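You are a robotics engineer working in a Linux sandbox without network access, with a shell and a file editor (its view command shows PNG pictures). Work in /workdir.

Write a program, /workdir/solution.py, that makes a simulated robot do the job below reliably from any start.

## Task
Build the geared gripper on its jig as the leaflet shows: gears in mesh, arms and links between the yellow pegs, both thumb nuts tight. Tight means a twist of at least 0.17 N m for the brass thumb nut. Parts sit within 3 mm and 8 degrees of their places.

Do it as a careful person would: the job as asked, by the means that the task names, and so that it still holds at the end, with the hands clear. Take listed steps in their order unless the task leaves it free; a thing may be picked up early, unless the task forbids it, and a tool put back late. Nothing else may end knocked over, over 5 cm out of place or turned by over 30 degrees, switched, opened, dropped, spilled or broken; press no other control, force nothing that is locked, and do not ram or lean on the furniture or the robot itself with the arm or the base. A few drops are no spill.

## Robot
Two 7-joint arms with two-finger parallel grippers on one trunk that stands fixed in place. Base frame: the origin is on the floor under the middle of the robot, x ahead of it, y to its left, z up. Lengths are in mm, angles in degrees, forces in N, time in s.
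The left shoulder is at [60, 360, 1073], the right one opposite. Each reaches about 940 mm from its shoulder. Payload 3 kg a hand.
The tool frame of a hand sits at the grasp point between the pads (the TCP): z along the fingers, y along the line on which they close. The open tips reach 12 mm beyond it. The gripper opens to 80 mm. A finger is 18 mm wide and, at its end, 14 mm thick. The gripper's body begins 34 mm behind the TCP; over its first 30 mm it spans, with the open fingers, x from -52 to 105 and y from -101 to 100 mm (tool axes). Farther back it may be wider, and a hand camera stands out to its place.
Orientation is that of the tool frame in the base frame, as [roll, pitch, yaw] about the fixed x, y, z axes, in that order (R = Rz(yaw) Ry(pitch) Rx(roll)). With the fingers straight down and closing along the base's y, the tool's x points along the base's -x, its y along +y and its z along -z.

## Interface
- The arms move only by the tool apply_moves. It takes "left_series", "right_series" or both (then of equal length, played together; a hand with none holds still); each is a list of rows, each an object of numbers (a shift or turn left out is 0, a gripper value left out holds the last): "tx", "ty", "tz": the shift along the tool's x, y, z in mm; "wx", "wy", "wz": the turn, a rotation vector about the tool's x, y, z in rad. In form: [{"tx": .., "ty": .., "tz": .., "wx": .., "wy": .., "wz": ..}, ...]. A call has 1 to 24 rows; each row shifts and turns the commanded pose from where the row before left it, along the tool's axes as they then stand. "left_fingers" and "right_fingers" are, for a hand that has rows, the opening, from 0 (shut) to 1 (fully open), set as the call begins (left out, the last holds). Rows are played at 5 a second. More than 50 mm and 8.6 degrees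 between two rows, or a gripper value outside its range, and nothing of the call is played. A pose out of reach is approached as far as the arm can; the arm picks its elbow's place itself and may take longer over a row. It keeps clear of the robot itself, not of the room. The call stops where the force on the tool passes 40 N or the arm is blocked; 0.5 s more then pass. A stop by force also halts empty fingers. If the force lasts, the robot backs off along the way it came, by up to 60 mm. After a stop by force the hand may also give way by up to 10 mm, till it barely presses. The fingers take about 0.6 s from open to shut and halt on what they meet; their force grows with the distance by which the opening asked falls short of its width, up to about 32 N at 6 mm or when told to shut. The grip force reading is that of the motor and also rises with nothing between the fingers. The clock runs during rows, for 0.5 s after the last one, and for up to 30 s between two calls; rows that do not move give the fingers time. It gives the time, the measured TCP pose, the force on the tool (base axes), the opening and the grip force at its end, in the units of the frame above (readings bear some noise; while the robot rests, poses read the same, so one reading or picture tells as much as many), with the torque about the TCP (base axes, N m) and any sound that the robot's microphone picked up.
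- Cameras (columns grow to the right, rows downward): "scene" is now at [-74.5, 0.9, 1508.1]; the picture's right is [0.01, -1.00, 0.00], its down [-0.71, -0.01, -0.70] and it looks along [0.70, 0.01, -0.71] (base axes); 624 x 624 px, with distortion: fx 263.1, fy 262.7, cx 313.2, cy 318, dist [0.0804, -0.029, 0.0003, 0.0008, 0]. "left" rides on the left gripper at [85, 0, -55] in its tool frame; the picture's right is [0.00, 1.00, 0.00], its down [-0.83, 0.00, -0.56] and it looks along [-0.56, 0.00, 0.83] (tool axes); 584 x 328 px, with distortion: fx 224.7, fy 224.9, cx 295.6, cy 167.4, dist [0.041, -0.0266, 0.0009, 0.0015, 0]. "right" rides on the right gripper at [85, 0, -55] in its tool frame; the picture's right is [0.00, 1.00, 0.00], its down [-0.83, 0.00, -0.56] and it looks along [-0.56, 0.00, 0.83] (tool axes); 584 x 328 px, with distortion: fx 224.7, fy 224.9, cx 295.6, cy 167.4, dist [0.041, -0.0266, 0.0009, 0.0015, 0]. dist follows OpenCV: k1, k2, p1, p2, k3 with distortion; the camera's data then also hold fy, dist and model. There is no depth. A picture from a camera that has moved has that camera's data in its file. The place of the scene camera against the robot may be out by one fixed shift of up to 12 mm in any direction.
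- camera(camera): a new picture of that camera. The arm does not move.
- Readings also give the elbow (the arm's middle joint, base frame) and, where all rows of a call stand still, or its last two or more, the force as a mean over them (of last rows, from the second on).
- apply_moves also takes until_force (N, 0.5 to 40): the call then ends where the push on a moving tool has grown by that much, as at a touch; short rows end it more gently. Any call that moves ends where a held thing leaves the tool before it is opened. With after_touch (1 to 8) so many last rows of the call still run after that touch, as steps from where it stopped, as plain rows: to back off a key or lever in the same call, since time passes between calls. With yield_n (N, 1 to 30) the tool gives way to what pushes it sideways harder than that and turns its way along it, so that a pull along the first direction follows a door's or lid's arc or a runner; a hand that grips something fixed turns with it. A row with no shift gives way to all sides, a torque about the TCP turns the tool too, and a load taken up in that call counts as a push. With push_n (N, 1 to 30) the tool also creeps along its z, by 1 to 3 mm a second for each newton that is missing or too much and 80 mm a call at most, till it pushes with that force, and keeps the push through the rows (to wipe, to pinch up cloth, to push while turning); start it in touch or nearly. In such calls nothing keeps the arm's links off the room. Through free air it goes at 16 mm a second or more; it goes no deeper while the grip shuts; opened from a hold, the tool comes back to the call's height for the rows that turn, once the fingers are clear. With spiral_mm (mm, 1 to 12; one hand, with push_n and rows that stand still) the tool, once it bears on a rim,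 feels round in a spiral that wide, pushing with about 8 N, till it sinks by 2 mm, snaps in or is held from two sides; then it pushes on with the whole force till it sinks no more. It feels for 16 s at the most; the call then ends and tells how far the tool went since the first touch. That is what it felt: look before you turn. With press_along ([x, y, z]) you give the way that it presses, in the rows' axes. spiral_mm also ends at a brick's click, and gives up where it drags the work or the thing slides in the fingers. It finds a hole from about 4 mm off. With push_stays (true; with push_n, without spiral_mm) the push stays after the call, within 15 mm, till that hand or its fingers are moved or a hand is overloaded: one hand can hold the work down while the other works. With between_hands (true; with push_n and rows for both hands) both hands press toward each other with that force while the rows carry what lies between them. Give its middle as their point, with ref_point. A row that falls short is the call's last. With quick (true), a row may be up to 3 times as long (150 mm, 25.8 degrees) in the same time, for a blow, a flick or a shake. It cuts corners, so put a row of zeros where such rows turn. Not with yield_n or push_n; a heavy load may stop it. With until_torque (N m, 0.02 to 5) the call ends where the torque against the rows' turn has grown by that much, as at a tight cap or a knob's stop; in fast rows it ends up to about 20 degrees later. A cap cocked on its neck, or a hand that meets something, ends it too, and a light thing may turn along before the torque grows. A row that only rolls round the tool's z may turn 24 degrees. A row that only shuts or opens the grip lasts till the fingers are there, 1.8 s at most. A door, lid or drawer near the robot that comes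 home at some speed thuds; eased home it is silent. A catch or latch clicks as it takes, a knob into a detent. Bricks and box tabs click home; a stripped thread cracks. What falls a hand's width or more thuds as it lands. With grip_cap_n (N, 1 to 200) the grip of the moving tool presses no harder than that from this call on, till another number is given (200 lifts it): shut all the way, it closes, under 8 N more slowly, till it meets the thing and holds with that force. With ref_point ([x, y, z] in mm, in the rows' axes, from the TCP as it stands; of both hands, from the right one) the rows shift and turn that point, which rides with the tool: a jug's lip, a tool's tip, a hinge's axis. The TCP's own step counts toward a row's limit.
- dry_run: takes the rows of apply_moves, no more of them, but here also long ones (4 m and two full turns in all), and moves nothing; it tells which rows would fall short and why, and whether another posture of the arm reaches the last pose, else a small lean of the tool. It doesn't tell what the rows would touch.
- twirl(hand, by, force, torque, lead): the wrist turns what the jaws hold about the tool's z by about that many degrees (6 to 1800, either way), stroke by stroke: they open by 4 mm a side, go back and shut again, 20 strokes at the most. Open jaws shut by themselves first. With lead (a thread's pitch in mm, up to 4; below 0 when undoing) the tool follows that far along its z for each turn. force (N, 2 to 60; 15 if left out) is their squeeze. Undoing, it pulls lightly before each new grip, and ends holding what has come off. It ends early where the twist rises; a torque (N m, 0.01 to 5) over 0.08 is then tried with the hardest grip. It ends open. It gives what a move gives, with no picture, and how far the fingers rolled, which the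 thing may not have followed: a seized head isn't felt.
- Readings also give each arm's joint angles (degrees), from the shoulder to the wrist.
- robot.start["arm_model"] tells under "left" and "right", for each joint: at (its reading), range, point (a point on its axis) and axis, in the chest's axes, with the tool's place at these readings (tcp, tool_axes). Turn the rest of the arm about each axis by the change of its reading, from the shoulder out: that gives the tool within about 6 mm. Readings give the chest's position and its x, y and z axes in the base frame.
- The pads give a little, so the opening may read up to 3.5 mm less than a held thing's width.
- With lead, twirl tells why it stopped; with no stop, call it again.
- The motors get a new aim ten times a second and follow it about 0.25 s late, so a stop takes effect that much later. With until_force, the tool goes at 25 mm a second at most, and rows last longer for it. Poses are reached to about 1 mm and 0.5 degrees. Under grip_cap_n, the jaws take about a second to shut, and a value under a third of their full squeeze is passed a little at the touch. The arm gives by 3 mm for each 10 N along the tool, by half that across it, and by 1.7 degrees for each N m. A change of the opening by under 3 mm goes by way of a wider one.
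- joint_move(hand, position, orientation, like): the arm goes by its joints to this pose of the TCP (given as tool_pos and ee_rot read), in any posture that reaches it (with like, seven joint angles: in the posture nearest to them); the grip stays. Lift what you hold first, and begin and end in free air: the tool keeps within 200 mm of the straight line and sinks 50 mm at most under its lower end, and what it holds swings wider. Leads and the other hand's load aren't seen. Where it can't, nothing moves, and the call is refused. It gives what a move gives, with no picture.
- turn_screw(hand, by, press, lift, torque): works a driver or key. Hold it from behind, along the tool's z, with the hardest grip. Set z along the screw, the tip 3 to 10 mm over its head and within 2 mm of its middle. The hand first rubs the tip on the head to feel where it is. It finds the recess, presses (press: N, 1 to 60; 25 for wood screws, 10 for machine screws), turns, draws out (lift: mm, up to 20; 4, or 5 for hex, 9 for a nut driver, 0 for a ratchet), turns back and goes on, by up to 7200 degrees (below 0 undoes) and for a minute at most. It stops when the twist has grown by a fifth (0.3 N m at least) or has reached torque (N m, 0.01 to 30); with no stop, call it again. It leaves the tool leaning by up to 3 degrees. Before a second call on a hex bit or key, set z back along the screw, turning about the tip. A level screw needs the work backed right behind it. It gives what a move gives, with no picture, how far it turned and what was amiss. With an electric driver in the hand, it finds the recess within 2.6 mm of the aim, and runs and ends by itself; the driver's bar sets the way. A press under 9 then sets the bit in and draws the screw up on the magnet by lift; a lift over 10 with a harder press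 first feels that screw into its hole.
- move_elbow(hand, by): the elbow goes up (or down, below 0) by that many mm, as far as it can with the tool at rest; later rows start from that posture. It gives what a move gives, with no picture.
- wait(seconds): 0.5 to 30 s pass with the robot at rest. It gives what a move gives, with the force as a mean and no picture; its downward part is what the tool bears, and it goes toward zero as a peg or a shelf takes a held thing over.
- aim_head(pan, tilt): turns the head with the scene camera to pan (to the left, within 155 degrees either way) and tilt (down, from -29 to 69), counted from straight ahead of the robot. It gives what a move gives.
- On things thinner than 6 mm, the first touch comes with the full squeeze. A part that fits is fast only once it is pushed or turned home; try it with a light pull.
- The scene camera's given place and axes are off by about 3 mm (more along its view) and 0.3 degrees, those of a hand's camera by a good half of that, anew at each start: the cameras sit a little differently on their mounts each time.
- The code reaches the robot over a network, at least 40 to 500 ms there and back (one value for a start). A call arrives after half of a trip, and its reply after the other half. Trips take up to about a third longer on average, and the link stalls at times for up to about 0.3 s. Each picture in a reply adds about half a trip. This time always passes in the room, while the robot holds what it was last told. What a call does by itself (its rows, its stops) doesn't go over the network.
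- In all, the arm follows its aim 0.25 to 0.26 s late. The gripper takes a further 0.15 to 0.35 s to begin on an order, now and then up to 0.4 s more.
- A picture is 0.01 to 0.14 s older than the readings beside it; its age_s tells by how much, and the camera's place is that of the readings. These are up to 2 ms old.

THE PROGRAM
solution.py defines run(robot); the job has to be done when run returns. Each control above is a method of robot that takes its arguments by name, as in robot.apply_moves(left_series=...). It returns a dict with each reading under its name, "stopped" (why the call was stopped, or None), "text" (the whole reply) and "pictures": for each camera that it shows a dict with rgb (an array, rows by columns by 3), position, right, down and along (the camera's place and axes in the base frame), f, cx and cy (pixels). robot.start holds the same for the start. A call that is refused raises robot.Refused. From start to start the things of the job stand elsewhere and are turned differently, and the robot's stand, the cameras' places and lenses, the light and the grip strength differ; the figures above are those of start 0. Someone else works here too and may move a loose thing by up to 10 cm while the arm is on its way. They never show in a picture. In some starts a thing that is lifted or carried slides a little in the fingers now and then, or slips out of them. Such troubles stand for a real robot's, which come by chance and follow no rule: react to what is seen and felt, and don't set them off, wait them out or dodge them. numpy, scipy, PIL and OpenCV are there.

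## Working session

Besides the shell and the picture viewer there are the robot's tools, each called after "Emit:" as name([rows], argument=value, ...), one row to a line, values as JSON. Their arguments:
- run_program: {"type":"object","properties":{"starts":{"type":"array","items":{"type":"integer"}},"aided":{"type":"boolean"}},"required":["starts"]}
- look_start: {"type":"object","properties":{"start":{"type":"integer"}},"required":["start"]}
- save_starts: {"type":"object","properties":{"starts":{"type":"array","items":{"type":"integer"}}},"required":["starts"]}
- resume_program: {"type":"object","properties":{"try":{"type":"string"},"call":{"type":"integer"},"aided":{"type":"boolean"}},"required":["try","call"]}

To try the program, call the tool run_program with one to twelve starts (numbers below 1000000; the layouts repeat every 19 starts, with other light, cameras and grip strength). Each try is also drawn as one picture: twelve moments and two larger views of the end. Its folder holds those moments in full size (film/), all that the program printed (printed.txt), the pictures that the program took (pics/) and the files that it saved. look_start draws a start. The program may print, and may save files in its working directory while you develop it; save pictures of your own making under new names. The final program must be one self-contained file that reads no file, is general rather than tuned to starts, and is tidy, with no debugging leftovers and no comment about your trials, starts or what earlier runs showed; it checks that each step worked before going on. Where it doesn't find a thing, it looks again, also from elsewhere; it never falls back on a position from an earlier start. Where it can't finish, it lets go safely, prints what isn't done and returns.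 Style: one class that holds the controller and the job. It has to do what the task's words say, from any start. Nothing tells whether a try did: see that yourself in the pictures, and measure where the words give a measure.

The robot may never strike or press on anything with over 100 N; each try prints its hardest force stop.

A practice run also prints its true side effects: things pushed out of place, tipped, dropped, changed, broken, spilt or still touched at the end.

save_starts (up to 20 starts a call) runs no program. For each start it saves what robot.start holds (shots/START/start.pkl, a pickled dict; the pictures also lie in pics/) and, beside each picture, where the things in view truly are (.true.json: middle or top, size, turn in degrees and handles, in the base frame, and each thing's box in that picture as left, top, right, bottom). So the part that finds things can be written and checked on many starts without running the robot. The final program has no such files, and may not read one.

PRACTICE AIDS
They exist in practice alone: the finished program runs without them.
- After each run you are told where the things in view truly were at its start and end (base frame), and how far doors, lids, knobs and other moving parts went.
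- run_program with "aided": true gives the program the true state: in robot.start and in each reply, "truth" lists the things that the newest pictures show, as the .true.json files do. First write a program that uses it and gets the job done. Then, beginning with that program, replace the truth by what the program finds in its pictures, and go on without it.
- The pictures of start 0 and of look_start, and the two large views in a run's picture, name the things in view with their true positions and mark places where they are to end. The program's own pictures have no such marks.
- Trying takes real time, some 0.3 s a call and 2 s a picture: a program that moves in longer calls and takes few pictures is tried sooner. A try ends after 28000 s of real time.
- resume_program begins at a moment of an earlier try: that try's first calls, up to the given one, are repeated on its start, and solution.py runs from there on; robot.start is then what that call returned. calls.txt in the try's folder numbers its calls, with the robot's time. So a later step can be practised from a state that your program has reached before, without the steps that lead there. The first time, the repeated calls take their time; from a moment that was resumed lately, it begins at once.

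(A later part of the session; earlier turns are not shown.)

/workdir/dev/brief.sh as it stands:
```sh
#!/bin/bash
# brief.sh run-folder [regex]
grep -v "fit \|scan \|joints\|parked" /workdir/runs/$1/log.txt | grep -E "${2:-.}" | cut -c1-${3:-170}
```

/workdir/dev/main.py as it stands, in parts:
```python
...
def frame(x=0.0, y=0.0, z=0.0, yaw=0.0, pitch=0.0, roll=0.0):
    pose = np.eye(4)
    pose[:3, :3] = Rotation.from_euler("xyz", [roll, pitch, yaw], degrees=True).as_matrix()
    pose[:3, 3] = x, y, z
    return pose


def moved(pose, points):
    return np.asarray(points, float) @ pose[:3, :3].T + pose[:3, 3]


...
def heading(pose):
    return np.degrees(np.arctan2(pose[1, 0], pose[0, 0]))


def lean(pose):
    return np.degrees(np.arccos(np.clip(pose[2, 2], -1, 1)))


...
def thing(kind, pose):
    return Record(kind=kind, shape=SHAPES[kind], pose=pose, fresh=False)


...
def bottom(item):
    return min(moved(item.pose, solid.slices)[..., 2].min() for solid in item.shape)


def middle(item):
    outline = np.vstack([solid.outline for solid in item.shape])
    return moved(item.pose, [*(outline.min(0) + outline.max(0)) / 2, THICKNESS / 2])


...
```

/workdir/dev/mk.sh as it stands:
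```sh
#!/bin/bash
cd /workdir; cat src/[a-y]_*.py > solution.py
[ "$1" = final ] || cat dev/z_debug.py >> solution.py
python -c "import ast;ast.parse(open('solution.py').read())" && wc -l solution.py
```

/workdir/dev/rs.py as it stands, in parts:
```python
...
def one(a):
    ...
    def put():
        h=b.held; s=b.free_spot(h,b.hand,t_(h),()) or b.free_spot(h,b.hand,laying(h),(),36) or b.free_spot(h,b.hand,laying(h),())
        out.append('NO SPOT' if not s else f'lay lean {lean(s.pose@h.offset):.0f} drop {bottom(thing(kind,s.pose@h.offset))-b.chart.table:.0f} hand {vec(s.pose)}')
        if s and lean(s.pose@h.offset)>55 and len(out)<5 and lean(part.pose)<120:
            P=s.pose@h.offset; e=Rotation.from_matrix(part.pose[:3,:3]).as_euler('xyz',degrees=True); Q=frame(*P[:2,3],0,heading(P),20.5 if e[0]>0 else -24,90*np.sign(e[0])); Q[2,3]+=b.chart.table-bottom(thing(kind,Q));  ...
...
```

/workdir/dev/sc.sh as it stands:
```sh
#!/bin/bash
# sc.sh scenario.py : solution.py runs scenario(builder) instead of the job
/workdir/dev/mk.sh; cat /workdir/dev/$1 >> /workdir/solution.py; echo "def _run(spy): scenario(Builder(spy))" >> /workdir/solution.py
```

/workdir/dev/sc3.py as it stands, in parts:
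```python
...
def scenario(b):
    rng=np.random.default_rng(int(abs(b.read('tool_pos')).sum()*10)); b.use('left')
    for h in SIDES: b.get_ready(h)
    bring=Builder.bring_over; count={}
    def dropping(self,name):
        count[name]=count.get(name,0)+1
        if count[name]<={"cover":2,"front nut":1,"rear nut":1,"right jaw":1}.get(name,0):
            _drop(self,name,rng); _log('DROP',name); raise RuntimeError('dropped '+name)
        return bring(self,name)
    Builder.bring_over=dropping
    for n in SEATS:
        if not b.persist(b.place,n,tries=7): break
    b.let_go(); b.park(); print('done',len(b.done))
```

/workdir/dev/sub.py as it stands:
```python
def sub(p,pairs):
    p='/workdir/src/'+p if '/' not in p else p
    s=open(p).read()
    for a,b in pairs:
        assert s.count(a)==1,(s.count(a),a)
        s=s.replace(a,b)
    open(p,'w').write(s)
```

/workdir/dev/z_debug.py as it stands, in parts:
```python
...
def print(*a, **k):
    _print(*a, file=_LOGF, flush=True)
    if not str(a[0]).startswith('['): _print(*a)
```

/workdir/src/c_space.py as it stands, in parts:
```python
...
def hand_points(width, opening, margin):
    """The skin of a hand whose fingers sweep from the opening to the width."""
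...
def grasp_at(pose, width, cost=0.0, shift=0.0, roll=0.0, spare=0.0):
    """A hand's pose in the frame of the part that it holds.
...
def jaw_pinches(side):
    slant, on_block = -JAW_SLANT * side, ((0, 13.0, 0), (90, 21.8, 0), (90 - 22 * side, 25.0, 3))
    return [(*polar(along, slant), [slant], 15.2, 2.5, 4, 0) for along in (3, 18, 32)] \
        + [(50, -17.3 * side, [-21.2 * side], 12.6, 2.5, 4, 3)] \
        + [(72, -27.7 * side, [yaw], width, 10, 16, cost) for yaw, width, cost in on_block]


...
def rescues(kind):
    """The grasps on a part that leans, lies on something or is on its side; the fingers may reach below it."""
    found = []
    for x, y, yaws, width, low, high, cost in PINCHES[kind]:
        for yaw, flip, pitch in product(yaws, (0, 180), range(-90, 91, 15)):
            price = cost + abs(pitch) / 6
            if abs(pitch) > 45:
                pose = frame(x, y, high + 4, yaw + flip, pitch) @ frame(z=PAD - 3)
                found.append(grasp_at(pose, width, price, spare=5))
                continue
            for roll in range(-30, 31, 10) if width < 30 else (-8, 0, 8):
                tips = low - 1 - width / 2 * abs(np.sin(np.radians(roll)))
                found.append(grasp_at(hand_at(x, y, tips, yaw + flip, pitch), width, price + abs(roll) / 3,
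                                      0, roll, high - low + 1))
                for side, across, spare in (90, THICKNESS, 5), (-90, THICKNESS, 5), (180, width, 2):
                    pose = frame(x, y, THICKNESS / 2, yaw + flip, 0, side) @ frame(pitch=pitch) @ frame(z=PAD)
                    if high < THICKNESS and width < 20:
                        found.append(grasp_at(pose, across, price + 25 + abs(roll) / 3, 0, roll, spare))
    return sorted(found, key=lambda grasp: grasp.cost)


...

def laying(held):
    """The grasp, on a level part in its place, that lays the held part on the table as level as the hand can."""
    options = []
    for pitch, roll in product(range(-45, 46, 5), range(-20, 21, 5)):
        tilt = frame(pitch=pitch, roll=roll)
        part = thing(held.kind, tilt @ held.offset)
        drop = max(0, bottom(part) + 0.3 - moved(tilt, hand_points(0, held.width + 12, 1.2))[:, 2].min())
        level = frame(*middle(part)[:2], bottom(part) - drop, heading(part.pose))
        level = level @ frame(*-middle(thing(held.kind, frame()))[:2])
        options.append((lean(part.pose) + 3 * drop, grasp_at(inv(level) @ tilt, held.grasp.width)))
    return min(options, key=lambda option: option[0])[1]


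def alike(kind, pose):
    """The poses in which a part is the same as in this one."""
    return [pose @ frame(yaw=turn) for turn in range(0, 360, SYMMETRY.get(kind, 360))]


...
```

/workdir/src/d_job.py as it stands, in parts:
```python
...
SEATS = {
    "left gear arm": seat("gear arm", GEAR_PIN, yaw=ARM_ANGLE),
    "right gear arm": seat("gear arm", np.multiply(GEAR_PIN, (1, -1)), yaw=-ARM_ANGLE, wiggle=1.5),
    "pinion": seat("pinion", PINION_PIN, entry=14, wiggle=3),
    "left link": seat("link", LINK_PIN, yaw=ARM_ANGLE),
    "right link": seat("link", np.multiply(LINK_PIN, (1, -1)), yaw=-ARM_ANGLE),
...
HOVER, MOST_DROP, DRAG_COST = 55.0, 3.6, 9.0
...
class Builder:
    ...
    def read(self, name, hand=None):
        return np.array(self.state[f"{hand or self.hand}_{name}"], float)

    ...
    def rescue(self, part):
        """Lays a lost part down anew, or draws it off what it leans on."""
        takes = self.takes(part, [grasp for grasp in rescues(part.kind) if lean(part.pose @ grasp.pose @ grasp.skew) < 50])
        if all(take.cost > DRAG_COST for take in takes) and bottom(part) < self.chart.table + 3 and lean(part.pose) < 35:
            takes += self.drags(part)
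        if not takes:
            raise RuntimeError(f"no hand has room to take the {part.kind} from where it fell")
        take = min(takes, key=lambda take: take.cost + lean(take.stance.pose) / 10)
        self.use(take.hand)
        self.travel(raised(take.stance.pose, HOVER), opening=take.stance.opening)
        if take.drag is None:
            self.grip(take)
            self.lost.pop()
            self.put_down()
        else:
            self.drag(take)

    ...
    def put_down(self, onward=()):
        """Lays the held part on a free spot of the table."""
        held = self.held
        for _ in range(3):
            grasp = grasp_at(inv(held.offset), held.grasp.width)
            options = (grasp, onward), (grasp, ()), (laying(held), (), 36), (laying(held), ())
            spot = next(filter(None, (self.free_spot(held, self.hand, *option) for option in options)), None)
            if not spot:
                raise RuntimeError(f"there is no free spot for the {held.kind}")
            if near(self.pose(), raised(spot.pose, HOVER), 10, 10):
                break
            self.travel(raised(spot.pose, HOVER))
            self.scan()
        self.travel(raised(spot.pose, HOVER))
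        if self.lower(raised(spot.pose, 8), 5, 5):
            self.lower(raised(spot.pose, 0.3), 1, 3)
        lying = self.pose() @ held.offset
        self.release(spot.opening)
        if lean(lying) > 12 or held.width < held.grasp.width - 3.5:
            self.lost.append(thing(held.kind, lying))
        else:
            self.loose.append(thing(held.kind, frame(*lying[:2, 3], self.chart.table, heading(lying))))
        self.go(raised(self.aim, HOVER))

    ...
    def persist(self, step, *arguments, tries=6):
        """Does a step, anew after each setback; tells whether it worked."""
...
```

```bash
cd /workdir/dev; cat > e.py <<'EOF'
from sub import sub
sub('c_space.py',[
('product(range(-45, 46, 5), range(-20, 21, 5))','product(range(-55, 56, 5), range(-20, 21, 5))'),
('lean(part.pose) + 3 * drop','lean(part.pose) + 1.5 * drop'),
])
EOF
python e.py; python rs.py 023_start11,024_start1,024_start21 jaw 2>&1 | grep -v "Gimbal\|self.grip" | grep -o "lay lean.*" | sort | uniq -c; time python pl.py
```

```text
      1 lay lean 0 drop 0 hand [568.0, -110.0, 761.0, -90.0, 0.0, 0.0]
      1 lay lean 0 drop 0 hand [580.0, -40.0, 761.0, 60.0, 0.0, 0.0]
      3 lay lean 35 drop 0 hand [597.0, 79.0, 767.0, 164.0, 55.0, -5.0]
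      3 lay lean 36 drop 2 hand [540.0, 116.0, 787.0, -26.0, -40.0, -20.0]
      3 lay lean 36 drop 2 hand [611.0, -72.0, 787.0, 94.0, -40.0, -20.0]
      2 lay lean 55 drop 0 hand [549.0, -54.0, 777.0, 64.0, -35.0, 15.0]
      1 lay lean 70 drop 0 hand [544.0, -60.0, 761.0, -24.0, -0.0, 20.0] 
      4 lay lean 70 drop 0 hand [544.0, -60.0, 761.0, 156.0, -0.0, -20.0] 
      1 lay lean 70 drop 0 hand [568.0, 12.0, 762.0, 67.0, 5.0, -20.0] 
      2 lay lean 70 drop 0 hand [569.0, 13.0, 768.0, 67.0, 10.0, -20.0] 
      1 lay lean 70 drop 0 hand [590.0, -80.0, 762.0, -22.0, -5.0, 20.0] 
      1 lay lean 70 drop 0 hand [610.0, -89.0, 768.0, 157.0, 10.0, -20.0] 
      1 lay lean 70 drop 0 hand [611.0, -89.0, 775.0, 163.0, 0.0, -20.0] 
0 [717. -60.] r3 l5 r2 r2 r2 r1 r7 l5 l1s29 l2s29
1 [667.  40.] r3 l4 l1 l2 r2 r1 r6{right jaw w13 o28 p0 r-10}>r2 l5 l1s29 l4{nut w25 o60 p0 r0}>l1s29
2 [667.  40.] r3 l4 r4 r2 r2 r2 r1{right jaw w13 o25 p0 r0}>r1 l2 l1s29 l4s29
3 [717. -60.] r3 r3 r6{pinion w12 o20 p-15 r-0}>r1 r2 r3 r1 r4{right jaw w13 o26 p0 r-5}>r1 l2 l1s29 l1s29
4 [767.  90.] l4 l1{gear arm w13 o25 p0 r0}>l3 r4 l2 l4{link w13 o19 p0 r0}>l5 r2{left jaw w13 o25 p0 r0}>l2 r5{right jaw w22 o34 p15 r-0}>l2 l8 l1s29 l10{nut w80 o80 p0 r0}DRAG[-101.  -27.]l1s29
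5 [667. -10.] r3 l2{gear arm w45 o57 p0 r0}>l3 r5 r2 r2 r1 r9{right jaw w22 o56 p0 r5}>r1{right jaw w22 o34 p0 r-5}>r1 l2 l1s29 l31{nut w80 o80 p15 r-5}DRAG[-110.    0.]l1s29
6 [667. -10.] r3 l4 l1 l2 r5{link w13 o55 p0 r0}>r2 r1 r1{right jaw w13 o25 p0 r0}>r1 l2 l1s29 l2s29
7 [717. -10.] r3 l4 l1 l2 r2 r8{left jaw w25 o37 p-15 r0}>r1 r1{right jaw w15 o27 p0 r0}>l2 l4 l1s29 l11{nut w25 o54 p15 r0}>l1s29
8 [667. -10.] r3 l4 l1 l2 l2 r2{left jaw w13 o25 p0 r0}>l2 r3{right jaw w22 o30 p0 r0}>r1 l4 l1s29 l1s29
9 [667.  40.] r3 l4 r12{pinion w12 o80 p0 r5}>r1 r2 r8{link w13 o17 p0 r0}>r2 r4{left jaw w22 o35 p0 r-5}>r1{left jaw w22 o34 p0 r-5}>r1 r1{right jaw w22 o34 p0 r0}>r1 l6 l1s29 l7{nut w25 o80 p0 r0}>l1s29
10 [717. -60.] r3 l5 r4 r2 r2 l2 r6 r4 l2s29 l1s29
11 [717. -10.] l4 l3 l1 l2 r5{link w13 o55 p0 r0}>r2 r1 r8 l4 l1s29 l1s29
12 [667. -10.] r3 l4 r4{right jaw w13 o19 p0 r0}>r13{pinion w80 o80 p0 r0}DRAG[-70.   0.]r0 r2 r2 l2 r6 l2 l1s29 l1s29
13 [717. -60.] r3 l5 r2{pinion w12 o24 p0 r0}>r1 r2 r2 r1 r1{right jaw w13 o25 p0 r0}>r1 l11{cover w59 o80 p-15 r0}>l1 l1s29 l7{nut w25 o80 p0 r0}>l1s29
14 [667. -60.] r3 r3 l8 r2 r2 r1 r7 l2 l1s29 l7{nut w25 o37 p-15 r0}>l1s29
15 [667. -10.] r3 l4 l1 l2 l2 l1 r2{right jaw w13 o25 p0 r0}>r1 l2 l1s29 l1s29
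16 [667. -60.] r3 r3 r8 r2 r2 r1 r5{right jaw w13 o25 p-15 r0}>r1 r2 l2s29 l4{nut w25 o37 p-15 r0}>l1s29
17 [667. -60.] r3 r3 r1 r2 r2 r1{left jaw w13 o25 p0 r0}>r1 r7 r1 l2s29 l1s29
18 [667. -10.] r3 l4 l1 l2 l2 r2{left jaw w13 o25 p0 r0}>l2 l6{right jaw w22 o36 p0 r10}>l1 l1 l1s29 l6{nut w25 o33 p15 r-0}>l1s29
real	0m37.156s
user	1m3.593s
sys	0m3.202s
```

```bash
cd /workdir/dev; cat > e.py <<'EOF'
from sub import sub
s=open('/workdir/src/c_space.py').read()
a=s.index('def laying(held):'); b=s.index('def alike(kind, pose):')
s=s[:a]+'''def laying(kind, grasp):
    """The grasp, on a level part in its place, that lays a part held like this on the table as level as can be."""
    options = []
    for pitch, roll in product(range(-55, 56, 5), range(-20, 21, 5)):
        tilt = frame(pitch=pitch, roll=roll)
        part = thing(kind, tilt @ inv(grasp.pose))
        drop = max(0, bottom(part) + 0.3 - moved(tilt, hand_points(0, grasp.width + 12, 1.2))[:, 2].min())
        level = frame(*middle(part)[:2], bottom(part) - drop, heading(part.pose))
        level = level @ frame(*-middle(thing(kind, frame()))[:2])
        options.append(grasp_at(inv(level) @ tilt, grasp.width, lean(part.pose) + 1.5 * drop))
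    return min(options, key=lambda option: option.cost)


'''+s[b:]
open('/workdir/src/c_space.py','w').write(s)
sub('c_space.py',[('(90 - 22 * side, 25.0, 3)','(90 - 22 * side, 25.0, 8)'),('price + 25 + abs(roll) / 3','price + 22 + abs(roll) / 3')])
sub('d_job.py',[
('''            options = (grasp, onward), (grasp, ()), (laying(held), (), 36), (laying(held), ())
''','''            askew = laying(held.kind, grasp)
            options = (grasp, onward), (grasp, ()), (askew, (), 36), (askew, ())
'''),
('''        if all(take.cost > DRAG_COST for take in takes) and bottom(part) < self.chart.table + 3 and lean(part.pose) < 35:
''','''        for take in takes if lean(part.pose) > 35 else ():
            take.cost += laying(part.kind, take.grasp).cost / 3
        if all(take.cost > DRAG_COST for take in takes) and bottom(part) < self.chart.table + 3 and lean(part.pose) < 35:
'''),
])
EOF
python e.py; sed -i 's/laying(h)/laying(kind,t_(h))/g' rs.py; python rs.py 023_start11,024_start1,024_start21 jaw 2>&1 | grep -v "Gimbal\|self.grip" | cut -c1-200
```

```text
023_start11 254 right jaw lean 90 14s GRIP right c53 w8.0 g[0.0, 9.0, 4.0, 18.0, 0.0, -90.0] at [746.0, -67.0, 783.0, 101.0, 2.0, -10.0] o16 lay lean 70 drop 0 hand [568.0, 12.0, 762.0, 67.0, 5.0, -20
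      => GRIP right c36 w25.0 g[70.0, 32.0, 20.0, 0.0, 90.0, -112.0] at [622.0, 66.0, 755.0, 150.0, 0.0, -2.0] o37 lay lean 35 drop 0 hand [597.0, 79.0, 767.0, 164.0, 55.0, -5.0]
023_start11 277 right jaw lean 90 13s GRIP right c49 w8.0 g[0.0, 9.0, 4.0, 18.0, 0.0, -90.0] at [603.0, 4.0, 756.0, 72.0, 2.0, 0.0] o14 lay lean 70 drop 0 hand [569.0, 13.0, 768.0, 67.0, 10.0, -20.0] 
      => GRIP right c36 w25.0 g[70.0, 32.0, 20.0, 0.0, 90.0, -112.0] at [622.0, 66.0, 755.0, 150.0, 0.0, -2.0] o37 lay lean 35 drop 0 hand [597.0, 79.0, 767.0, 164.0, 55.0, -5.0]
023_start11 397 right jaw lean 90 16s GRIP right c46 w8.0 g[0.0, 9.0, 4.0, 18.0, 0.0, -90.0] at [593.0, 10.0, 756.0, 63.0, 2.0, 0.0] o20 lay lean 70 drop 0 hand [569.0, 13.0, 768.0, 67.0, 10.0, -20.0]
      => GRIP right c36 w25.0 g[70.0, 32.0, 20.0, 0.0, 90.0, -112.0] at [622.0, 66.0, 755.0, 150.0, 0.0, -2.0] o37 lay lean 35 drop 0 hand [597.0, 79.0, 767.0, 164.0, 55.0, -5.0]
024_start1 265 right jaw lean 91 17s GRIP right c50 w8.0 g[-2.0, 9.0, 4.0, 33.0, 0.0, -90.0] at [683.0, -21.0, 789.0, 71.0, -3.0, 1.0] o20 lay lean 70 drop 0 hand [611.0, -89.0, 775.0, 163.0, 0.0, -20
      => GRIP left c31 w25.0 g[70.0, 34.0, 21.0, 112.0, 75.0, -0.0] at [557.0, -34.0, 756.0, -120.0, -15.0, -2.0] o37 lay lean 20 drop 0 hand [542.0, -68.0, 765.0, -99.0, 55.0, 0.0]
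024_start1 289 right jaw lean 90 20s GRIP right c46 w8.0 g[0.0, 9.0, 4.0, 18.0, 0.0, -90.0] at [538.0, 62.0, 756.0, 64.0, 2.0, -0.0] o20 lay lean 70 drop 0 hand [610.0, -89.0, 768.0, 157.0, 10.0, -20.
      => GRIP left c31 w25.0 g[70.0, 34.0, 21.0, 112.0, 75.0, -0.0] at [558.0, -35.0, 756.0, -120.0, -15.0, -2.0] o37 lay lean 20 drop 0 hand [542.0, -68.0, 765.0, -99.0, 55.0, 0.0]
024_start11 277 right jaw lean 23 0s GRIP right c2 w13.0 g[72.0, 28.0, 21.0, 180.0, 0.0, 0.0] at [730.0, -113.0, 763.0, 61.0, -21.0, 9.0] o25 lay lean 0 drop 0 hand [580.0, -40.0, 761.0, 60.0, 0.0, 0.
024_start14 232 right jaw lean 90 0s FAIL
024_start18 295 right jaw lean 1 1s GRIP left c5 w13.0 g[72.0, 28.0, 22.0, 0.0, 0.0, 0.0] at [697.0, -75.0, 779.0, -30.0, -0.0, -1.0] o19 lay lean 0 drop 0 hand [568.0, -110.0, 761.0, -90.0, 0.0, 0.0]
024_start21 269 right jaw lean 99 19s GRIP right c50 w8.0 g[53.0, 10.0, 4.0, 21.0, 0.0, 90.0] at [706.0, 25.0, 781.0, 55.0, 4.0, -9.0] o16 lay lean 70 drop 0 hand [590.0, -80.0, 762.0, -22.0, -5.0, 20
      => GRIP left c29 w25.0 g[74.0, 23.0, 21.0, -68.0, 75.0, 0.0] at [619.0, -81.0, 756.0, -121.0, -15.0, 2.0] o37 lay lean 20 drop 0 hand [533.0, 114.0, 765.0, 141.0, 55.0, -0.0]
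024_start21 293 right jaw lean 89 21s GRIP right c46 w8.0 g[5.0, -7.0, 4.0, 18.0, 0.0, 90.0] at [546.0, -32.0, 755.0, -22.0, -6.0, 1.0] o20 lay lean 70 drop 0 hand [544.0, -60.0, 761.0, -24.0, -0.0, 2
      => GRIP left c29 w25.0 g[74.0, 23.0, 21.0, -68.0, 75.0, 0.0] at [618.0, -80.0, 756.0, -121.0, -15.0, 2.0] o37 lay lean 20 drop 0 hand [533.0, 114.0, 765.0, 141.0, 55.0, -0.0]
024_start21 318 right jaw lean 88 16s GRIP right c47 w8.0 g[5.0, -7.0, 4.0, -162.0, 0.0, -90.0] at [576.0, 129.0, 755.0, 65.0, 6.0, -2.0] o16 lay lean 70 drop 0 hand [544.0, -60.0, 761.0, 156.0, -0.0,
      => GRIP left c29 w25.0 g[74.0, 23.0, 21.0, -68.0, 75.0, 0.0] at [618.0, -80.0, 756.0, -121.0, -15.0, 2.0] o37 lay lean 20 drop 0 hand [533.0, 114.0, 765.0, 141.0, 55.0, -0.0]
024_start21 1141 right jaw lean 91 18s GRIP left c46 w8.0 g[5.0, -7.0, 4.0, -162.0, 0.0, -90.0] at [573.0, 137.0, 755.0, 71.0, 7.0, 1.0] o20 lay lean 70 drop 0 hand [544.0, -60.0, 761.0, 156.0, -0.0, 
      => GRIP left c29 w25.0 g[74.0, 23.0, 21.0, -68.0, 75.0, 0.0] at [618.0, -80.0, 756.0, -121.0, -15.0, 2.0] o37 lay lean 20 drop 0 hand [533.0, 114.0, 765.0, 141.0, 55.0, -0.0]
024_start21 1590 right jaw lean 91 16s GRIP left c46 w8.0 g[5.0, -7.0, 4.0, 18.0, 0.0, 90.0] at [566.0, 144.0, 754.0, -96.0, -5.0, -1.0] o20 lay lean 70 drop 0 hand [544.0, -60.0, 761.0, -24.0, -0.0, 
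      => GRIP left c29 w25.0 g[74.0, 23.0, 21.0, -68.0, 75.0, 0.0] at [618.0, -80.0, 756.0, -121.0, -15.0, 2.0] o37 lay lean 20 drop 0 hand [533.0, 114.0, 765.0, 141.0, 55.0, -0.0]
024_start21 1887 right jaw lean 91 17s GRIP left c46 w8.0 g[5.0, -7.0, 4.0, -162.0, 0.0, -90.0] at [598.0, 147.0, 754.0, 57.0, 3.0, 1.0] o20 lay lean 70 drop 0 hand [544.0, -60.0, 761.0, 156.0, -0.0, 
      => GRIP left c29 w25.0 g[74.0, 23.0, 21.0, -68.0, 75.0, 0.0] at [618.0, -80.0, 756.0, -121.0, -15.0, 2.0] o37 lay lean 20 drop 0 hand [533.0, 114.0, 765.0, 141.0, 55.0, -0.0]
```

```bash
cd /workdir/dev; python - <<'EOF'
s=open('sc3.py').read()
s=s.replace('{"cover":2,"front nut":1,"rear nut":1,"right jaw":1}','{"cover":3,"left jaw":2,"right jaw":2}')
s=s.replace("""    for n in SEATS:
        if not b.persist(b.place,n,tries=7): break
""","""    for n in list(SEATS)[:8]:
        if not b.persist(b.place,n,tries=6):
            print('GAVE UP',n); b.persist(b.let_go); b.lost=[]
""")
open('sc4.py','w').write(s)
EOF
./sc.sh sc4.py
```

```text
1746 solution.py
```

Emit:
run_program(starts=[1,11,18,21], aided=true)

```text
start 1: the program ran to its end; ended at 2314 s after 995 calls; force stops 0; side effects: none; picture: runs/025_start1/film.png
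truly, at the start (base frame, mm): gear arm middle [585.0, 188.0, 750.0], turned -170.0 degrees; straight link middle [561.0, -62.0, 750.0], turned 4.0 degrees; left jaw middle [712.0, -104.0, 751.0], turned -69.0 degrees; gear arm middle [597.0, 295.0, 750.0], turned 12.0 degrees; straight link middle [599.0, -142.0, 750.0], turned 83.0 degrees; right jaw middle [693.0, -213.0, 751.0], turned -86.0 degrees; drive pinion middle [622.0, -76.0, 753.0], turned 180.0 degrees; cover plate middle [722.0, 169.0, 744.0], turned -85.0 degrees; brass thumb nut middle [686.0, 283.0, 747.0], turned 177.0 degrees; brass thumb nut middle [746.0, 268.0, 747.0], turned -153.0 degrees; ink pad middle [600.0, -400.0, 808.0], turned -90.0 degrees; rubber stamp middle [760.0, -390.0, 839.0], turned -90.0 degrees; gripper jig middle [667.0, 40.0, 762.0], turned -90.0 degrees; gripper leaflet middle [838.0, 40.0, 889.0], turned -90.0 degrees; blue lead middle [603.0, 445.0, 743.0]; blue plug middle [692.0, 419.0, 746.0], turned -90.0 degrees
truly, at the end (base frame, mm): gear arm middle [644.0, 74.0, 768.0], turned 36.0 degrees; straight link middle [684.0, 66.0, 768.0], turned 36.0 degrees; left jaw middle [706.0, 77.0, 777.0], turned -92.0 degrees; gear arm middle [642.0, 17.0, 768.0], turned -40.0 degrees; straight link middle [683.0, 21.0, 768.0], turned -39.0 degrees; right jaw middle [705.0, 9.0, 777.0], turned -92.0 degrees; drive pinion middle [561.0, 26.0, 759.0], turned -48.0 degrees; cover plate middle [630.0, 46.0, 770.0], turned -92.0 degrees; brass thumb nut middle [686.0, 283.0, 747.0], turned 177.0 degrees; brass thumb nut middle [746.0, 268.0, 747.0], turned -153.0 degrees; ink pad middle [600.0, -400.0, 808.0], turned -90.0 degrees; test card middle [580.0, -570.0,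 800.0], turned -85.0 degrees; blue lead middle [603.0, 445.0, 743.0]; red lead middle [604.0, 575.0, 743.0]; blue plug middle [692.0, 471.0, 746.0], turned -90.0 degrees; blue plug middle [692.0, 419.0, 746.0], turned -90.0 degrees
dropped left jaw
row 1 steps farther than a row can; nothing moved
the fingers met something beside the left jaw
dropped left jaw
a part that fell does not come to lie flat
solution.py:1683: UserWarning: Gimbal lock detected. Setting third angle to zero since it is not possible to uniquely determine all angles.
  if before: before(self, *a, **k)
dropped right jaw
dropped right jaw
the fingers shut to 0.0 mm on the right jaw
row 1 steps farther than a row can; nothing moved
dropped cover
dropped cover
dropped cover
done 8

start 11: the program ran to its end; ended at 1601 s after 810 calls; force stops 0; side effects: none; picture: runs/025_start11/film.png
truly, at the start (base frame, mm): gear arm middle [649.0, 134.0, 750.0], turned 4.0 degrees; straight link middle [644.0, -122.0, 750.0], turned -49.0 degrees; left jaw middle [750.0, -151.0, 751.0], turned -61.0 degrees; gear arm middle [648.0, 225.0, 750.0], turned 21.0 degrees; straight link middle [649.0, -229.0, 750.0], turned 170.0 degrees; right jaw middle [747.0, -257.0, 751.0], turned -16.0 degrees; drive pinion middle [582.0, -50.0, 753.0], turned 52.0 degrees; cover plate middle [762.0, 105.0, 744.0], turned -92.0 degrees; brass thumb nut middle [774.0, 183.0, 747.0], turned -174.0 degrees; brass thumb nut middle [738.0, 285.0, 747.0], turned 167.0 degrees; ink pad middle [650.0, -450.0, 808.0], turned -90.0 degrees; blue plug middle [742.0, 369.0, 746.0], turned -90.0 degrees; blue lead middle [653.0, 395.0, 743.0]; blue plug middle [742.0, 421.0, 746.0], turned -90.0 degrees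; rubber stamp middle [810.0, -440.0, 839.0], turned -90.0 degrees; gripper leaflet middle [888.0, -10.0, 889.0], turned -90.0 degrees
truly, at the end (base frame, mm): gear arm middle [694.0, -39.0, 768.0], turned -38.0 degrees; straight link middle [734.0, 13.0, 768.0], turned 39.0 degrees; left jaw middle [756.0, 24.0, 777.0], turned -89.0 degrees; gear arm middle [693.0, 18.0, 768.0], turned 39.0 degrees; straight link middle [734.0, -33.0, 768.0], turned -38.0 degrees; right jaw middle [756.0, -45.0, 777.0], turned -91.0 degrees; drive pinion middle [648.0, -30.0, 771.0], turned 91.0 degrees; cover plate middle [681.0, -11.0, 770.0], turned -90.0 degrees; brass thumb nut middle [774.0, 183.0, 747.0], turned -174.0 degrees; brass thumb nut middle [738.0, 285.0, 747.0], turned 167.0 degrees; ink pad middle [650.0, -450.0, 808.0], turned -90.0 degrees; test card middle [630.0, -620.0, 800.0], turned -85.0 degrees; red lead middle [654.0, 525.0, 743.0]; blue lead middle [653.0, 395.0, 743.0]; red plug middle [740.0, 499.0, 746.0], turned -90.0 degrees; blue plug middle [742.0, 421.0, 746.0], turned -90.0 degrees
dropped left jaw
dropped left jaw
dropped right jaw
dropped right jaw
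the right jaw does not stay in sight
dropped cover
dropped cover
dropped cover
done 8

start 18: the program ran to its end; ended at 1566 s after 858 calls; force stops 0; side effects: none; picture: runs/025_start18/film.png
truly, at the start (base frame, mm): gear arm middle [558.0, 111.0, 750.0], turned 94.0 degrees; straight link middle [560.0, -115.0, 750.0], turned -21.0 degrees; left jaw middle [720.0, -203.0, 751.0], turned 53.0 degrees; gear arm middle [583.0, 223.0, 750.0], turned -5.0 degrees; straight link middle [560.0, -183.0, 750.0], turned 38.0 degrees; right jaw middle [603.0, -269.0, 751.0], turned 41.0 degrees; drive pinion middle [529.0, -17.0, 753.0], turned 33.0 degrees; cover plate middle [726.0, 126.0, 744.0], turned -90.0 degrees; brass thumb nut middle [684.0, 216.0, 747.0], turned 148.0 degrees; brass thumb nut middle [773.0, 233.0, 747.0], turned -106.0 degrees; blue lead middle [603.0, 395.0, 743.0]; ink pad middle [600.0, -450.0, 808.0], turned -90.0 degrees; rubber stamp middle [760.0, -440.0, 839.0], turned -90.0 degrees; blue plug middle [692.0, 369.0, 746.0], turned -90.0 degrees; blue plug middle [692.0, 421.0, 746.0], turned -90.0 degrees; gripper leaflet middle [838.0, -10.0, 889.0], turned -90.0 degrees
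truly, at the end (base frame, mm): gear arm middle [643.0, 19.0, 768.0], turned 38.0 degrees; straight link middle [683.0, 13.0, 768.0], turned 38.0 degrees; left jaw middle [613.0, -39.0, 772.0], turned -98.0 degrees; gear arm middle [643.0, -39.0, 768.0], turned -39.0 degrees; straight link middle [683.0, -33.0, 768.0], turned -39.0 degrees; right jaw middle [704.0, -45.0, 777.0], turned -90.0 degrees; drive pinion middle [599.0, -30.0, 771.0], turned 47.0 degrees; cover plate middle [602.0, 119.0, 744.0], turned -90.0 degrees; brass thumb nut middle [684.0, 216.0, 747.0], turned 148.0 degrees; brass thumb nut middle [773.0, 233.0, 747.0], turned -106.0 degrees; ink pad middle [600.0, -450.0, 808.0], turned -90.0 degrees; test card middle [580.0, -620.0, 800.0], turned -85.0 degrees; red lead middle [604.0, 525.0, 743.0]; blue lead middle [603.0, 395.0, 743.0]; red plug middle [690.0, 499.0, 746.0], turned -90.0 degrees; blue plug middle [692.0, 421.0, 746.0], turned -90.0 degrees
the place of the pinion does not hold still
dropped left jaw
dropped left jaw
no hand has room to take the left jaw from where it fell
no hand has room to take the left jaw from where it fell
no hand has room to take the left jaw from where it fell
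the fingers met something beside the left jaw
GAVE UP left jaw
dropped right jaw
dropped right jaw
dropped cover
dropped cover
dropped cover
the cover met something over its place
the cover met something over its place
the cover does not go down
GAVE UP cover
done 6

start 21: the program ran to its end; ended at 2419 s after 1142 calls; force stops 0; side effects: none; picture: runs/025_start21/film.png
truly, at the start (base frame, mm): gear arm middle [589.0, 175.0, 750.0], turned 64.0 degrees; straight link middle [671.0, -126.0, 750.0], turned -179.0 degrees; left jaw middle [724.0, -65.0, 751.0], turned -91.0 degrees; gear arm middle [575.0, 298.0, 750.0], turned -37.0 degrees; straight link middle [584.0, -84.0, 750.0], turned 1.0 degrees; right jaw middle [639.0, -194.0, 751.0], turned -73.0 degrees; drive pinion middle [741.0, -185.0, 753.0], turned 110.0 degrees; cover plate middle [701.0, 171.0, 744.0], turned -89.0 degrees; brass thumb nut middle [707.0, 240.0, 747.0], turned 179.0 degrees; brass thumb nut middle [752.0, 275.0, 747.0], turned 177.0 degrees; ink pad middle [600.0, -400.0, 808.0], turned -90.0 degrees; rubber stamp middle [760.0, -390.0, 839.0], turned -90.0 degrees; gripper jig middle [667.0, 40.0, 762.0], turned -90.0 degrees; gripper leaflet middle [838.0, 40.0, 889.0], turned -90.0 degrees; blue lead middle [603.0, 445.0, 743.0]; blue plug middle [692.0, 419.0, 746.0], turned -90.0 degrees
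truly, at the end (base frame, mm): gear arm middle [644.0, 69.0, 768.0], turned 38.0 degrees; straight link middle [684.0, 17.0, 768.0], turned -38.0 degrees; left jaw middle [706.0, 74.0, 777.0], turned -90.0 degrees; gear arm middle [643.0, 11.0, 768.0], turned -37.0 degrees; straight link middle [684.0, 63.0, 768.0], turned 38.0 degrees; right jaw middle [526.0, -107.0, 749.0], turned 139.0 degrees; drive pinion middle [598.0, 20.0, 771.0], turned 90.0 degrees; cover plate middle [580.0, -75.0, 751.0], turned -89.0 degrees; brass thumb nut middle [707.0, 240.0, 747.0], turned 179.0 degrees; brass thumb nut middle [752.0, 275.0, 747.0], turned 177.0 degrees; ink pad middle [600.0, -400.0, 808.0], turned -90.0 degrees; test card middle [580.0, -570.0, 800.0], turned -85.0 degrees; blue lead middle [603.0, 445.0, 743.0]; red lead middle [604.0, 575.0, 743.0]; blue plug middle [692.0, 471.0, 746.0], turned -90.0 degrees; blue plug middle [692.0, 419.0, 746.0], turned -90.0 degrees
the left gear arm does not go down
the gear arm slipped out of the fingers
dropped left jaw
the fingers met something beside the left jaw
the fingers met something beside the left jaw
dropped left jaw
dropped right jaw
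the fingers shut to 0.0 mm on the right jaw
the fingers met something beside the right jaw
solution.py:1683: UserWarning: Gimbal lock detected. Setting third angle to zero since it is not possible to uniquely determine all angles.
  if before: before(self, *a, **k)
row 1 steps farther than a row can; nothing moved
row 1 steps farther than a row can; nothing moved
the fingers met something beside the right jaw
GAVE UP right jaw
dropped cover
the fingers met something beside the cover
the fingers met something beside the cover
the cover does not stay in sight
the cover slipped out of the fingers
the fingers met something beside the cover
GAVE UP cover
done 6
```

```bash
cd /workdir; dev/brief.sh 025_start21 '.' 200 | sed -n 1,60p; grep -n "fit" runs/025_start21/log.txt | sed -n 14,30p
```

```text
[   2.3 #2]    reply None ['right hand out of reach, approached as far as the arm can: row 1'] [423.1, -469.3, 996.6] F [0.1, -0.2, -0.8] T [-0.01, 0.01, -0.01]
[  12.0 #9]    reply TOUCH [] [611.9, 87.9, 769.9] F [0.6, 0.3, -0.2] T [0.0, 0.03, -0.01]
[  18.4 #10] jig [631.26, 39.94, 757.08, -0.13, 0.0, 0.0]
[  32.8 #20] cal left [0.84, -1.74, 2.04, -0.02, 0.0, -0.32] jig [631.9, 40.8, 757.08, -0.12, 0.0, 0.0]
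[  61.1 #34]    reply None ['left hand out of reach, approached as far as the arm can: row 1'] [419.4, 468.7, 1001.0] F [-0.2, 0.8, 0.5] T [0.02, -0.01, 0.01]
[  82.6 #46] cal right [1.91, -0.2, -0.81, 0.17, -0.01, 0.07] jig [631.48, 39.29, 757.08, -0.17, 0.0, 0.0]
[ 106.6 #61] plan left gear arm gear arm right grasp [42.0, 0.0, 14.5, 0.0, 0.0, 0.0] at [601.27, 200.27, 753.78, 63.55, 0.0, 0.0] cost 3.0 open 25.2 direct
[ 113.8 #64] plan left gear arm gear arm right grasp [42.0, 0.0, 14.5, 0.0, 0.0, 0.0] at [600.7, 200.01, 753.78, 63.5, 0.0, 0.0] cost 2.0 open 25.2 direct
[ 126.1 #71] held gear arm 12.0 [-42.11, 0.08, -15.14, -0.44, -0.1, 0.14] ref [-42.11, 0.08, -15.14, -0.44, -0.11, 0.14]
[ 130.7 #74] hold same [-42.11, 0.08, -15.14, -0.44, -0.1, 0.14] [([643.0, 69.0, 791.0], 38.0, 17), ([575.0, 298.0, 750.0], -37.0, 0)]
[ 137.8 #79] over left gear arm err [-0.48 -0.06] lift 2.1 open 25.2
[ 137.8 #80]    reply TOUCH [] [665.7, 85.9, 789.1] F [1.1, 0.7, -0.3] T [0.03, 0.01, -0.01]
[ 142.1 #82]    reply TOUCH [] [665.4, 85.8, 790.1] F [0.1, 0.5, -0.4] T [0.0, 0.05, -0.04]
[ 145.6 #84]    reply TOUCH [] [665.1, 86.2, 790.1] F [0.0, -0.2, 0.9] T [0.0, 0.07, -0.03]
[ 149.3 #86]    reply TOUCH [] [665.6, 85.7, 791.4] F [1.3, 0.4, -0.5] T [0.0, -0.02, -0.07]
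[ 152.6 #88]    reply TOUCH [] [665.8, 85.1, 790.4] F [-0.1, 0.7, 0.1] T [0.03, 0.0, -0.04]
[ 157.2 #90]    reply TOUCH [] [665.1, 86.2, 789.8] F [0.8, 1.0, 0.6] T [-0.02, 0.02, 0.01]
[ 161.0 #92]    reply TOUCH [] [665.8, 85.6, 790.4] F [1.8, 2.9, 0.7] T [0.04, 0.01, -0.06]
[ 164.8 #94]    reply TOUCH [] [665.8, 85.4, 789.7] F [0.6, 0.3, 0.5] T [-0.02, -0.01, 0.0]
[ 168.8 #96]    reply TOUCH [] [665.5, 85.8, 790.3] F [-0.4, -1.4, -1.3] T [-0.05, 0.02, 0.01]
[ 171.7 #98]    reply TOUCH [] [665.0, 86.5, 791.6] F [0.3, 0.6, 0.5] T [0.01, -0.01, -0.02]
[ 174.8 #100]    reply TOUCH [] [666.2, 85.5, 789.3] F [-3.7, -0.6, 0.6] T [-0.02, 0.1, -0.11]
[ 179.6 #102]    reply TOUCH [] [665.5, 85.8, 789.9] F [0.8, 0.5, 0.5] T [-0.05, 0.01, 0.01]
[ 183.4 #104]    reply TOUCH [] [665.6, 86.1, 790.1] F [-0.4, 1.7, -0.2] T [0.0, 0.06, -0.02]
[ 186.8 #106]    reply TOUCH [] [665.7, 85.7, 789.8] F [-0.1, 0.0, -0.3] T [-0.05, 0.07, -0.03]
[ 191.1 #108]    reply TOUCH [] [665.6, 85.8, 790.4] F [0.7, 0.9, 0.9] T [0.04, 0.02, 0.0]
the left gear arm does not go down
[ 193.4 #108] RECOVER
[ 194.6 #109] put down
[ 207.1 #115] release [631.43, 144.37, 755.25, 0.2, 0.3, -0.0] F [-0.9 -1.2  5.9] w 12.0
[ 212.2 #119] plan left gear arm gear arm right grasp [42.0, 0.0, 14.5, 0.0, 0.0, 0.0] at [630.23, 144.78, 753.78, 0.24, 0.0, 0.0] cost 2.0 open 25.2 direct
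[ 214.9 #121] plan left gear arm gear arm right grasp [42.0, 0.0, 14.5, 0.0, 0.0, 0.0] at [630.31, 144.64, 753.78, 0.21, 0.0, 0.0] cost 2.0 open 25.2 direct
[ 227.8 #128] held gear arm 12.0 [-42.14, -0.47, -14.17, 0.3, 0.46, 0.21] ref [-42.13, -0.47, -14.16, 0.3, 0.3, 0.21]
[ 232.2 #131] hold same [-42.14, -0.47, -14.17, 0.3, 0.46, 0.21] [([643.0, 69.0, 802.0], 38.0, 1), ([575.0, 298.0, 750.0], -37.0, 0)]
[ 239.1 #136] over left gear arm err [-0.49 -0.64] lift 2.8 open 25.2
[ 244.7 #138]    reply TOUCH [] [665.5, 85.9, 776.1] F [1.0, 0.3, 0.7] T [-0.04, 0.06, 0.03]
[ 249.1 #140]    reply TOUCH [] [666.0, 86.0, 776.2] F [0.3, -0.6, 0.7] T [0.01, 0.02, 0.01]
[ 253.0 #142]    reply TOUCH [] [665.9, 86.1, 776.3] F [-0.9, -1.2, -0.3] T [-0.02, 0.01, -0.02]
[ 256.9 #144]    reply TOUCH [] [665.7, 85.6, 776.2] F [-0.6, -0.1, 0.2] T [-0.02, -0.01, 0.01]
[ 260.1 #146]    reply TOUCH [] [666.2, 85.8, 776.2] F [-0.1, -0.7, 0.2] T [0.0, 0.01, 0.03]
[ 263.5 #148]    reply TOUCH [] [665.6, 86.1, 776.2] F [0.3, -1.5, 0.1] T [0.0, 0.01, 0.03]
[ 267.4 #150]    reply TOUCH [] [665.5, 86.0, 776.1] F [-0.5, -0.8, 0.8] T [0.01, -0.02, -0.01]
[ 271.1 #152]    reply TOUCH [] [666.4, 85.6, 776.2] F [0.1, -1.1, 0.4] T [-0.03, 0.02, 0.03]
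[ 274.4 #154]    reply TOUCH [] [666.1, 86.1, 776.3] F [-1.7, -2.3, 0.1] T [-0.06, -0.04, 0.06]
[ 277.9 #156]    reply TOUCH [] [665.2, 86.1, 776.2] F [1.3, -0.3, 0.2] T [-0.02, 0.03, 0.06]
[ 281.7 #158]    reply TOUCH [] [666.2, 85.7, 776.0] F [-0.1, -0.4, -0.1] T [-0.02, 0.03, 0.01]
[ 285.3 #160]    reply TOUCH [] [665.5, 86.0, 776.2] F [-0.2, -1.4, -1.0] T [0.02, 0.0, 0.04]
[ 291.4 #162] release [664.93, 85.47, 776.25, 37.7, -0.5, -0.1] F [ 0.5 -0.6  1.6] w 11.8
[ 296.2 #166] verified left gear arm [0.09, -0.11, 0.0, 0.32, 0.0, 0.0]
[ 296.2 #166] plan right gear arm gear arm left grasp [33.0, 0.0, 14.5, 0.0, 0.0, 0.0] at [589.3, 287.25, 753.78, -37.41, 0.0, 0.0] cost 1.5 open 25.2 direct
[ 302.9 #169]    reply None ['right hand out of reach, approached as far as the arm can: row 1'] [421.0, -471.3, 999.8] F [-0.3, 0.3, -0.1] T [0.03, -0.01, 0.0]
[ 309.8 #172] plan right gear arm gear arm left grasp [33.0, 0.0, 14.5, 0.0, 0.0, 0.0] at [589.46, 287.99, 753.78, -37.2, 0.0, 0.0] cost 0.0 open 25.2 direct
[ 322.3 #179] held gear arm 11.7 [-33.27, -0.07, -14.91, -0.03, -0.23, 0.05] ref [-33.26, -0.07, -14.93, -0.03, -0.28, 0.05]
[ 324.5 #181]    reply stopped in row 11 (left hand): the held thing left the tool; the commanded pose is now the measured one [] [642.2, 61.2, 807.9] F [-1.3, -2.4, 0.5] T [0.15, -0.02, 0.02]
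the gear arm slipped out of the fingers
[ 327.5 #181] RECOVER
[ 327.5 #181] release [642.15, 62.03, 807.08, -37.7, 0.6, -0.2] F [-1.3 -2.4  0.5] w 0.0
[ 331.7 #184] HUNT gear arm [627.0, 74.0, 796.0]
[ 343.6 #192] HUNTED gear arm [590.11, 189.69, 738.9, -38.3, 0.1, 0.67] [601. 181. 743.] [([643.0, 69.0, 768.0], 38.0, 0)]
[ 343.6 #192] plan right gear arm gear arm left grasp [33.0, 0.0, 14.5, 0.0, 0.0, 0.0] at [616.0, 169.24, 753.78, -38.3, 0.0, 0.0] cost 1.0 open 25.2 direct
48:[ 126.1 #71]    fit measure_hold gear arm q 0.90 [0.0, 0.0, 0.0, 0.0, -0.01, 0.0]
51:[ 130.7 #74]    fit locate_jig jig q 0.76 [0.1, 0.3, 0.0, 0.11, 0.0, 0.0]
52:[ 130.7 #74]    fit check_hold gear arm q 0.24 [-0.6, -0.01, -0.68, -0.03, 8.96, -0.07]
82:[ 227.8 #128]    fit measure_hold gear arm q 0.94 [0.11, -0.53, 0.0, 0.3, 0.0, 0.0]
83:[ 227.8 #128]    fit measure_hold gear arm q 0.93 [0.02, -0.0, 0.01, 0.0, -0.16, -0.0]
86:[ 232.2 #131]    fit locate_jig jig q 0.89 [0.16, -0.02, -0.0, -0.02, 0.0, 0.0]
87:[ 232.2 #131]    fit check_hold gear arm q 0.80 [-0.08, 0.0, -0.07, -0.0, 0.74, 0.0]
103:[ 296.2 #166]    fit locate_jig jig q 0.91 [-0.36, 0.17, 0.0, -0.03, 0.0, 0.0]
104:[ 296.2 #166]    fit find_seated gear arm q 1.00 [0.03, 0.17, 0.0, -0.26, 0.0, 0.0]
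113:[ 322.3 #179]    fit measure_hold gear arm q 0.91 [-0.4, -0.08, 0.0, -0.03, 0.0, 0.0]
114:[ 322.3 #179]    fit measure_hold gear arm q 0.90 [0.01, -0.0, -0.02, 0.0, -0.05, 0.0]
129:[ 365.1 #202]    fit measure_hold gear arm q 0.90 [-0.04, 0.12, 0.0, -0.38, 0.0, 0.0]
130:[ 365.1 #202]    fit measure_hold gear arm q 0.93 [0.03, 0.0, -0.01, -0.0, -0.27, 0.0]
133:[ 369.9 #205]    fit locate_jig jig q 0.86 [0.44, 1.27, 0.0, 0.2, 0.0, 0.0]
134:[ 369.9 #205]    fit check_hold gear arm q 0.83 [-0.08, -0.0, -0.06, 0.0, 0.62, -0.0]
138:[ 390.5 #216]    fit locate_jig jig q 0.85 [-0.05, -0.15, -0.0, 0.14, 0.0, 0.0]
139:[ 390.5 #216]    fit find_seated gear arm q 1.00 [-0.02, 0.01, -0.0, -0.15, 0.0, 0.0]
```

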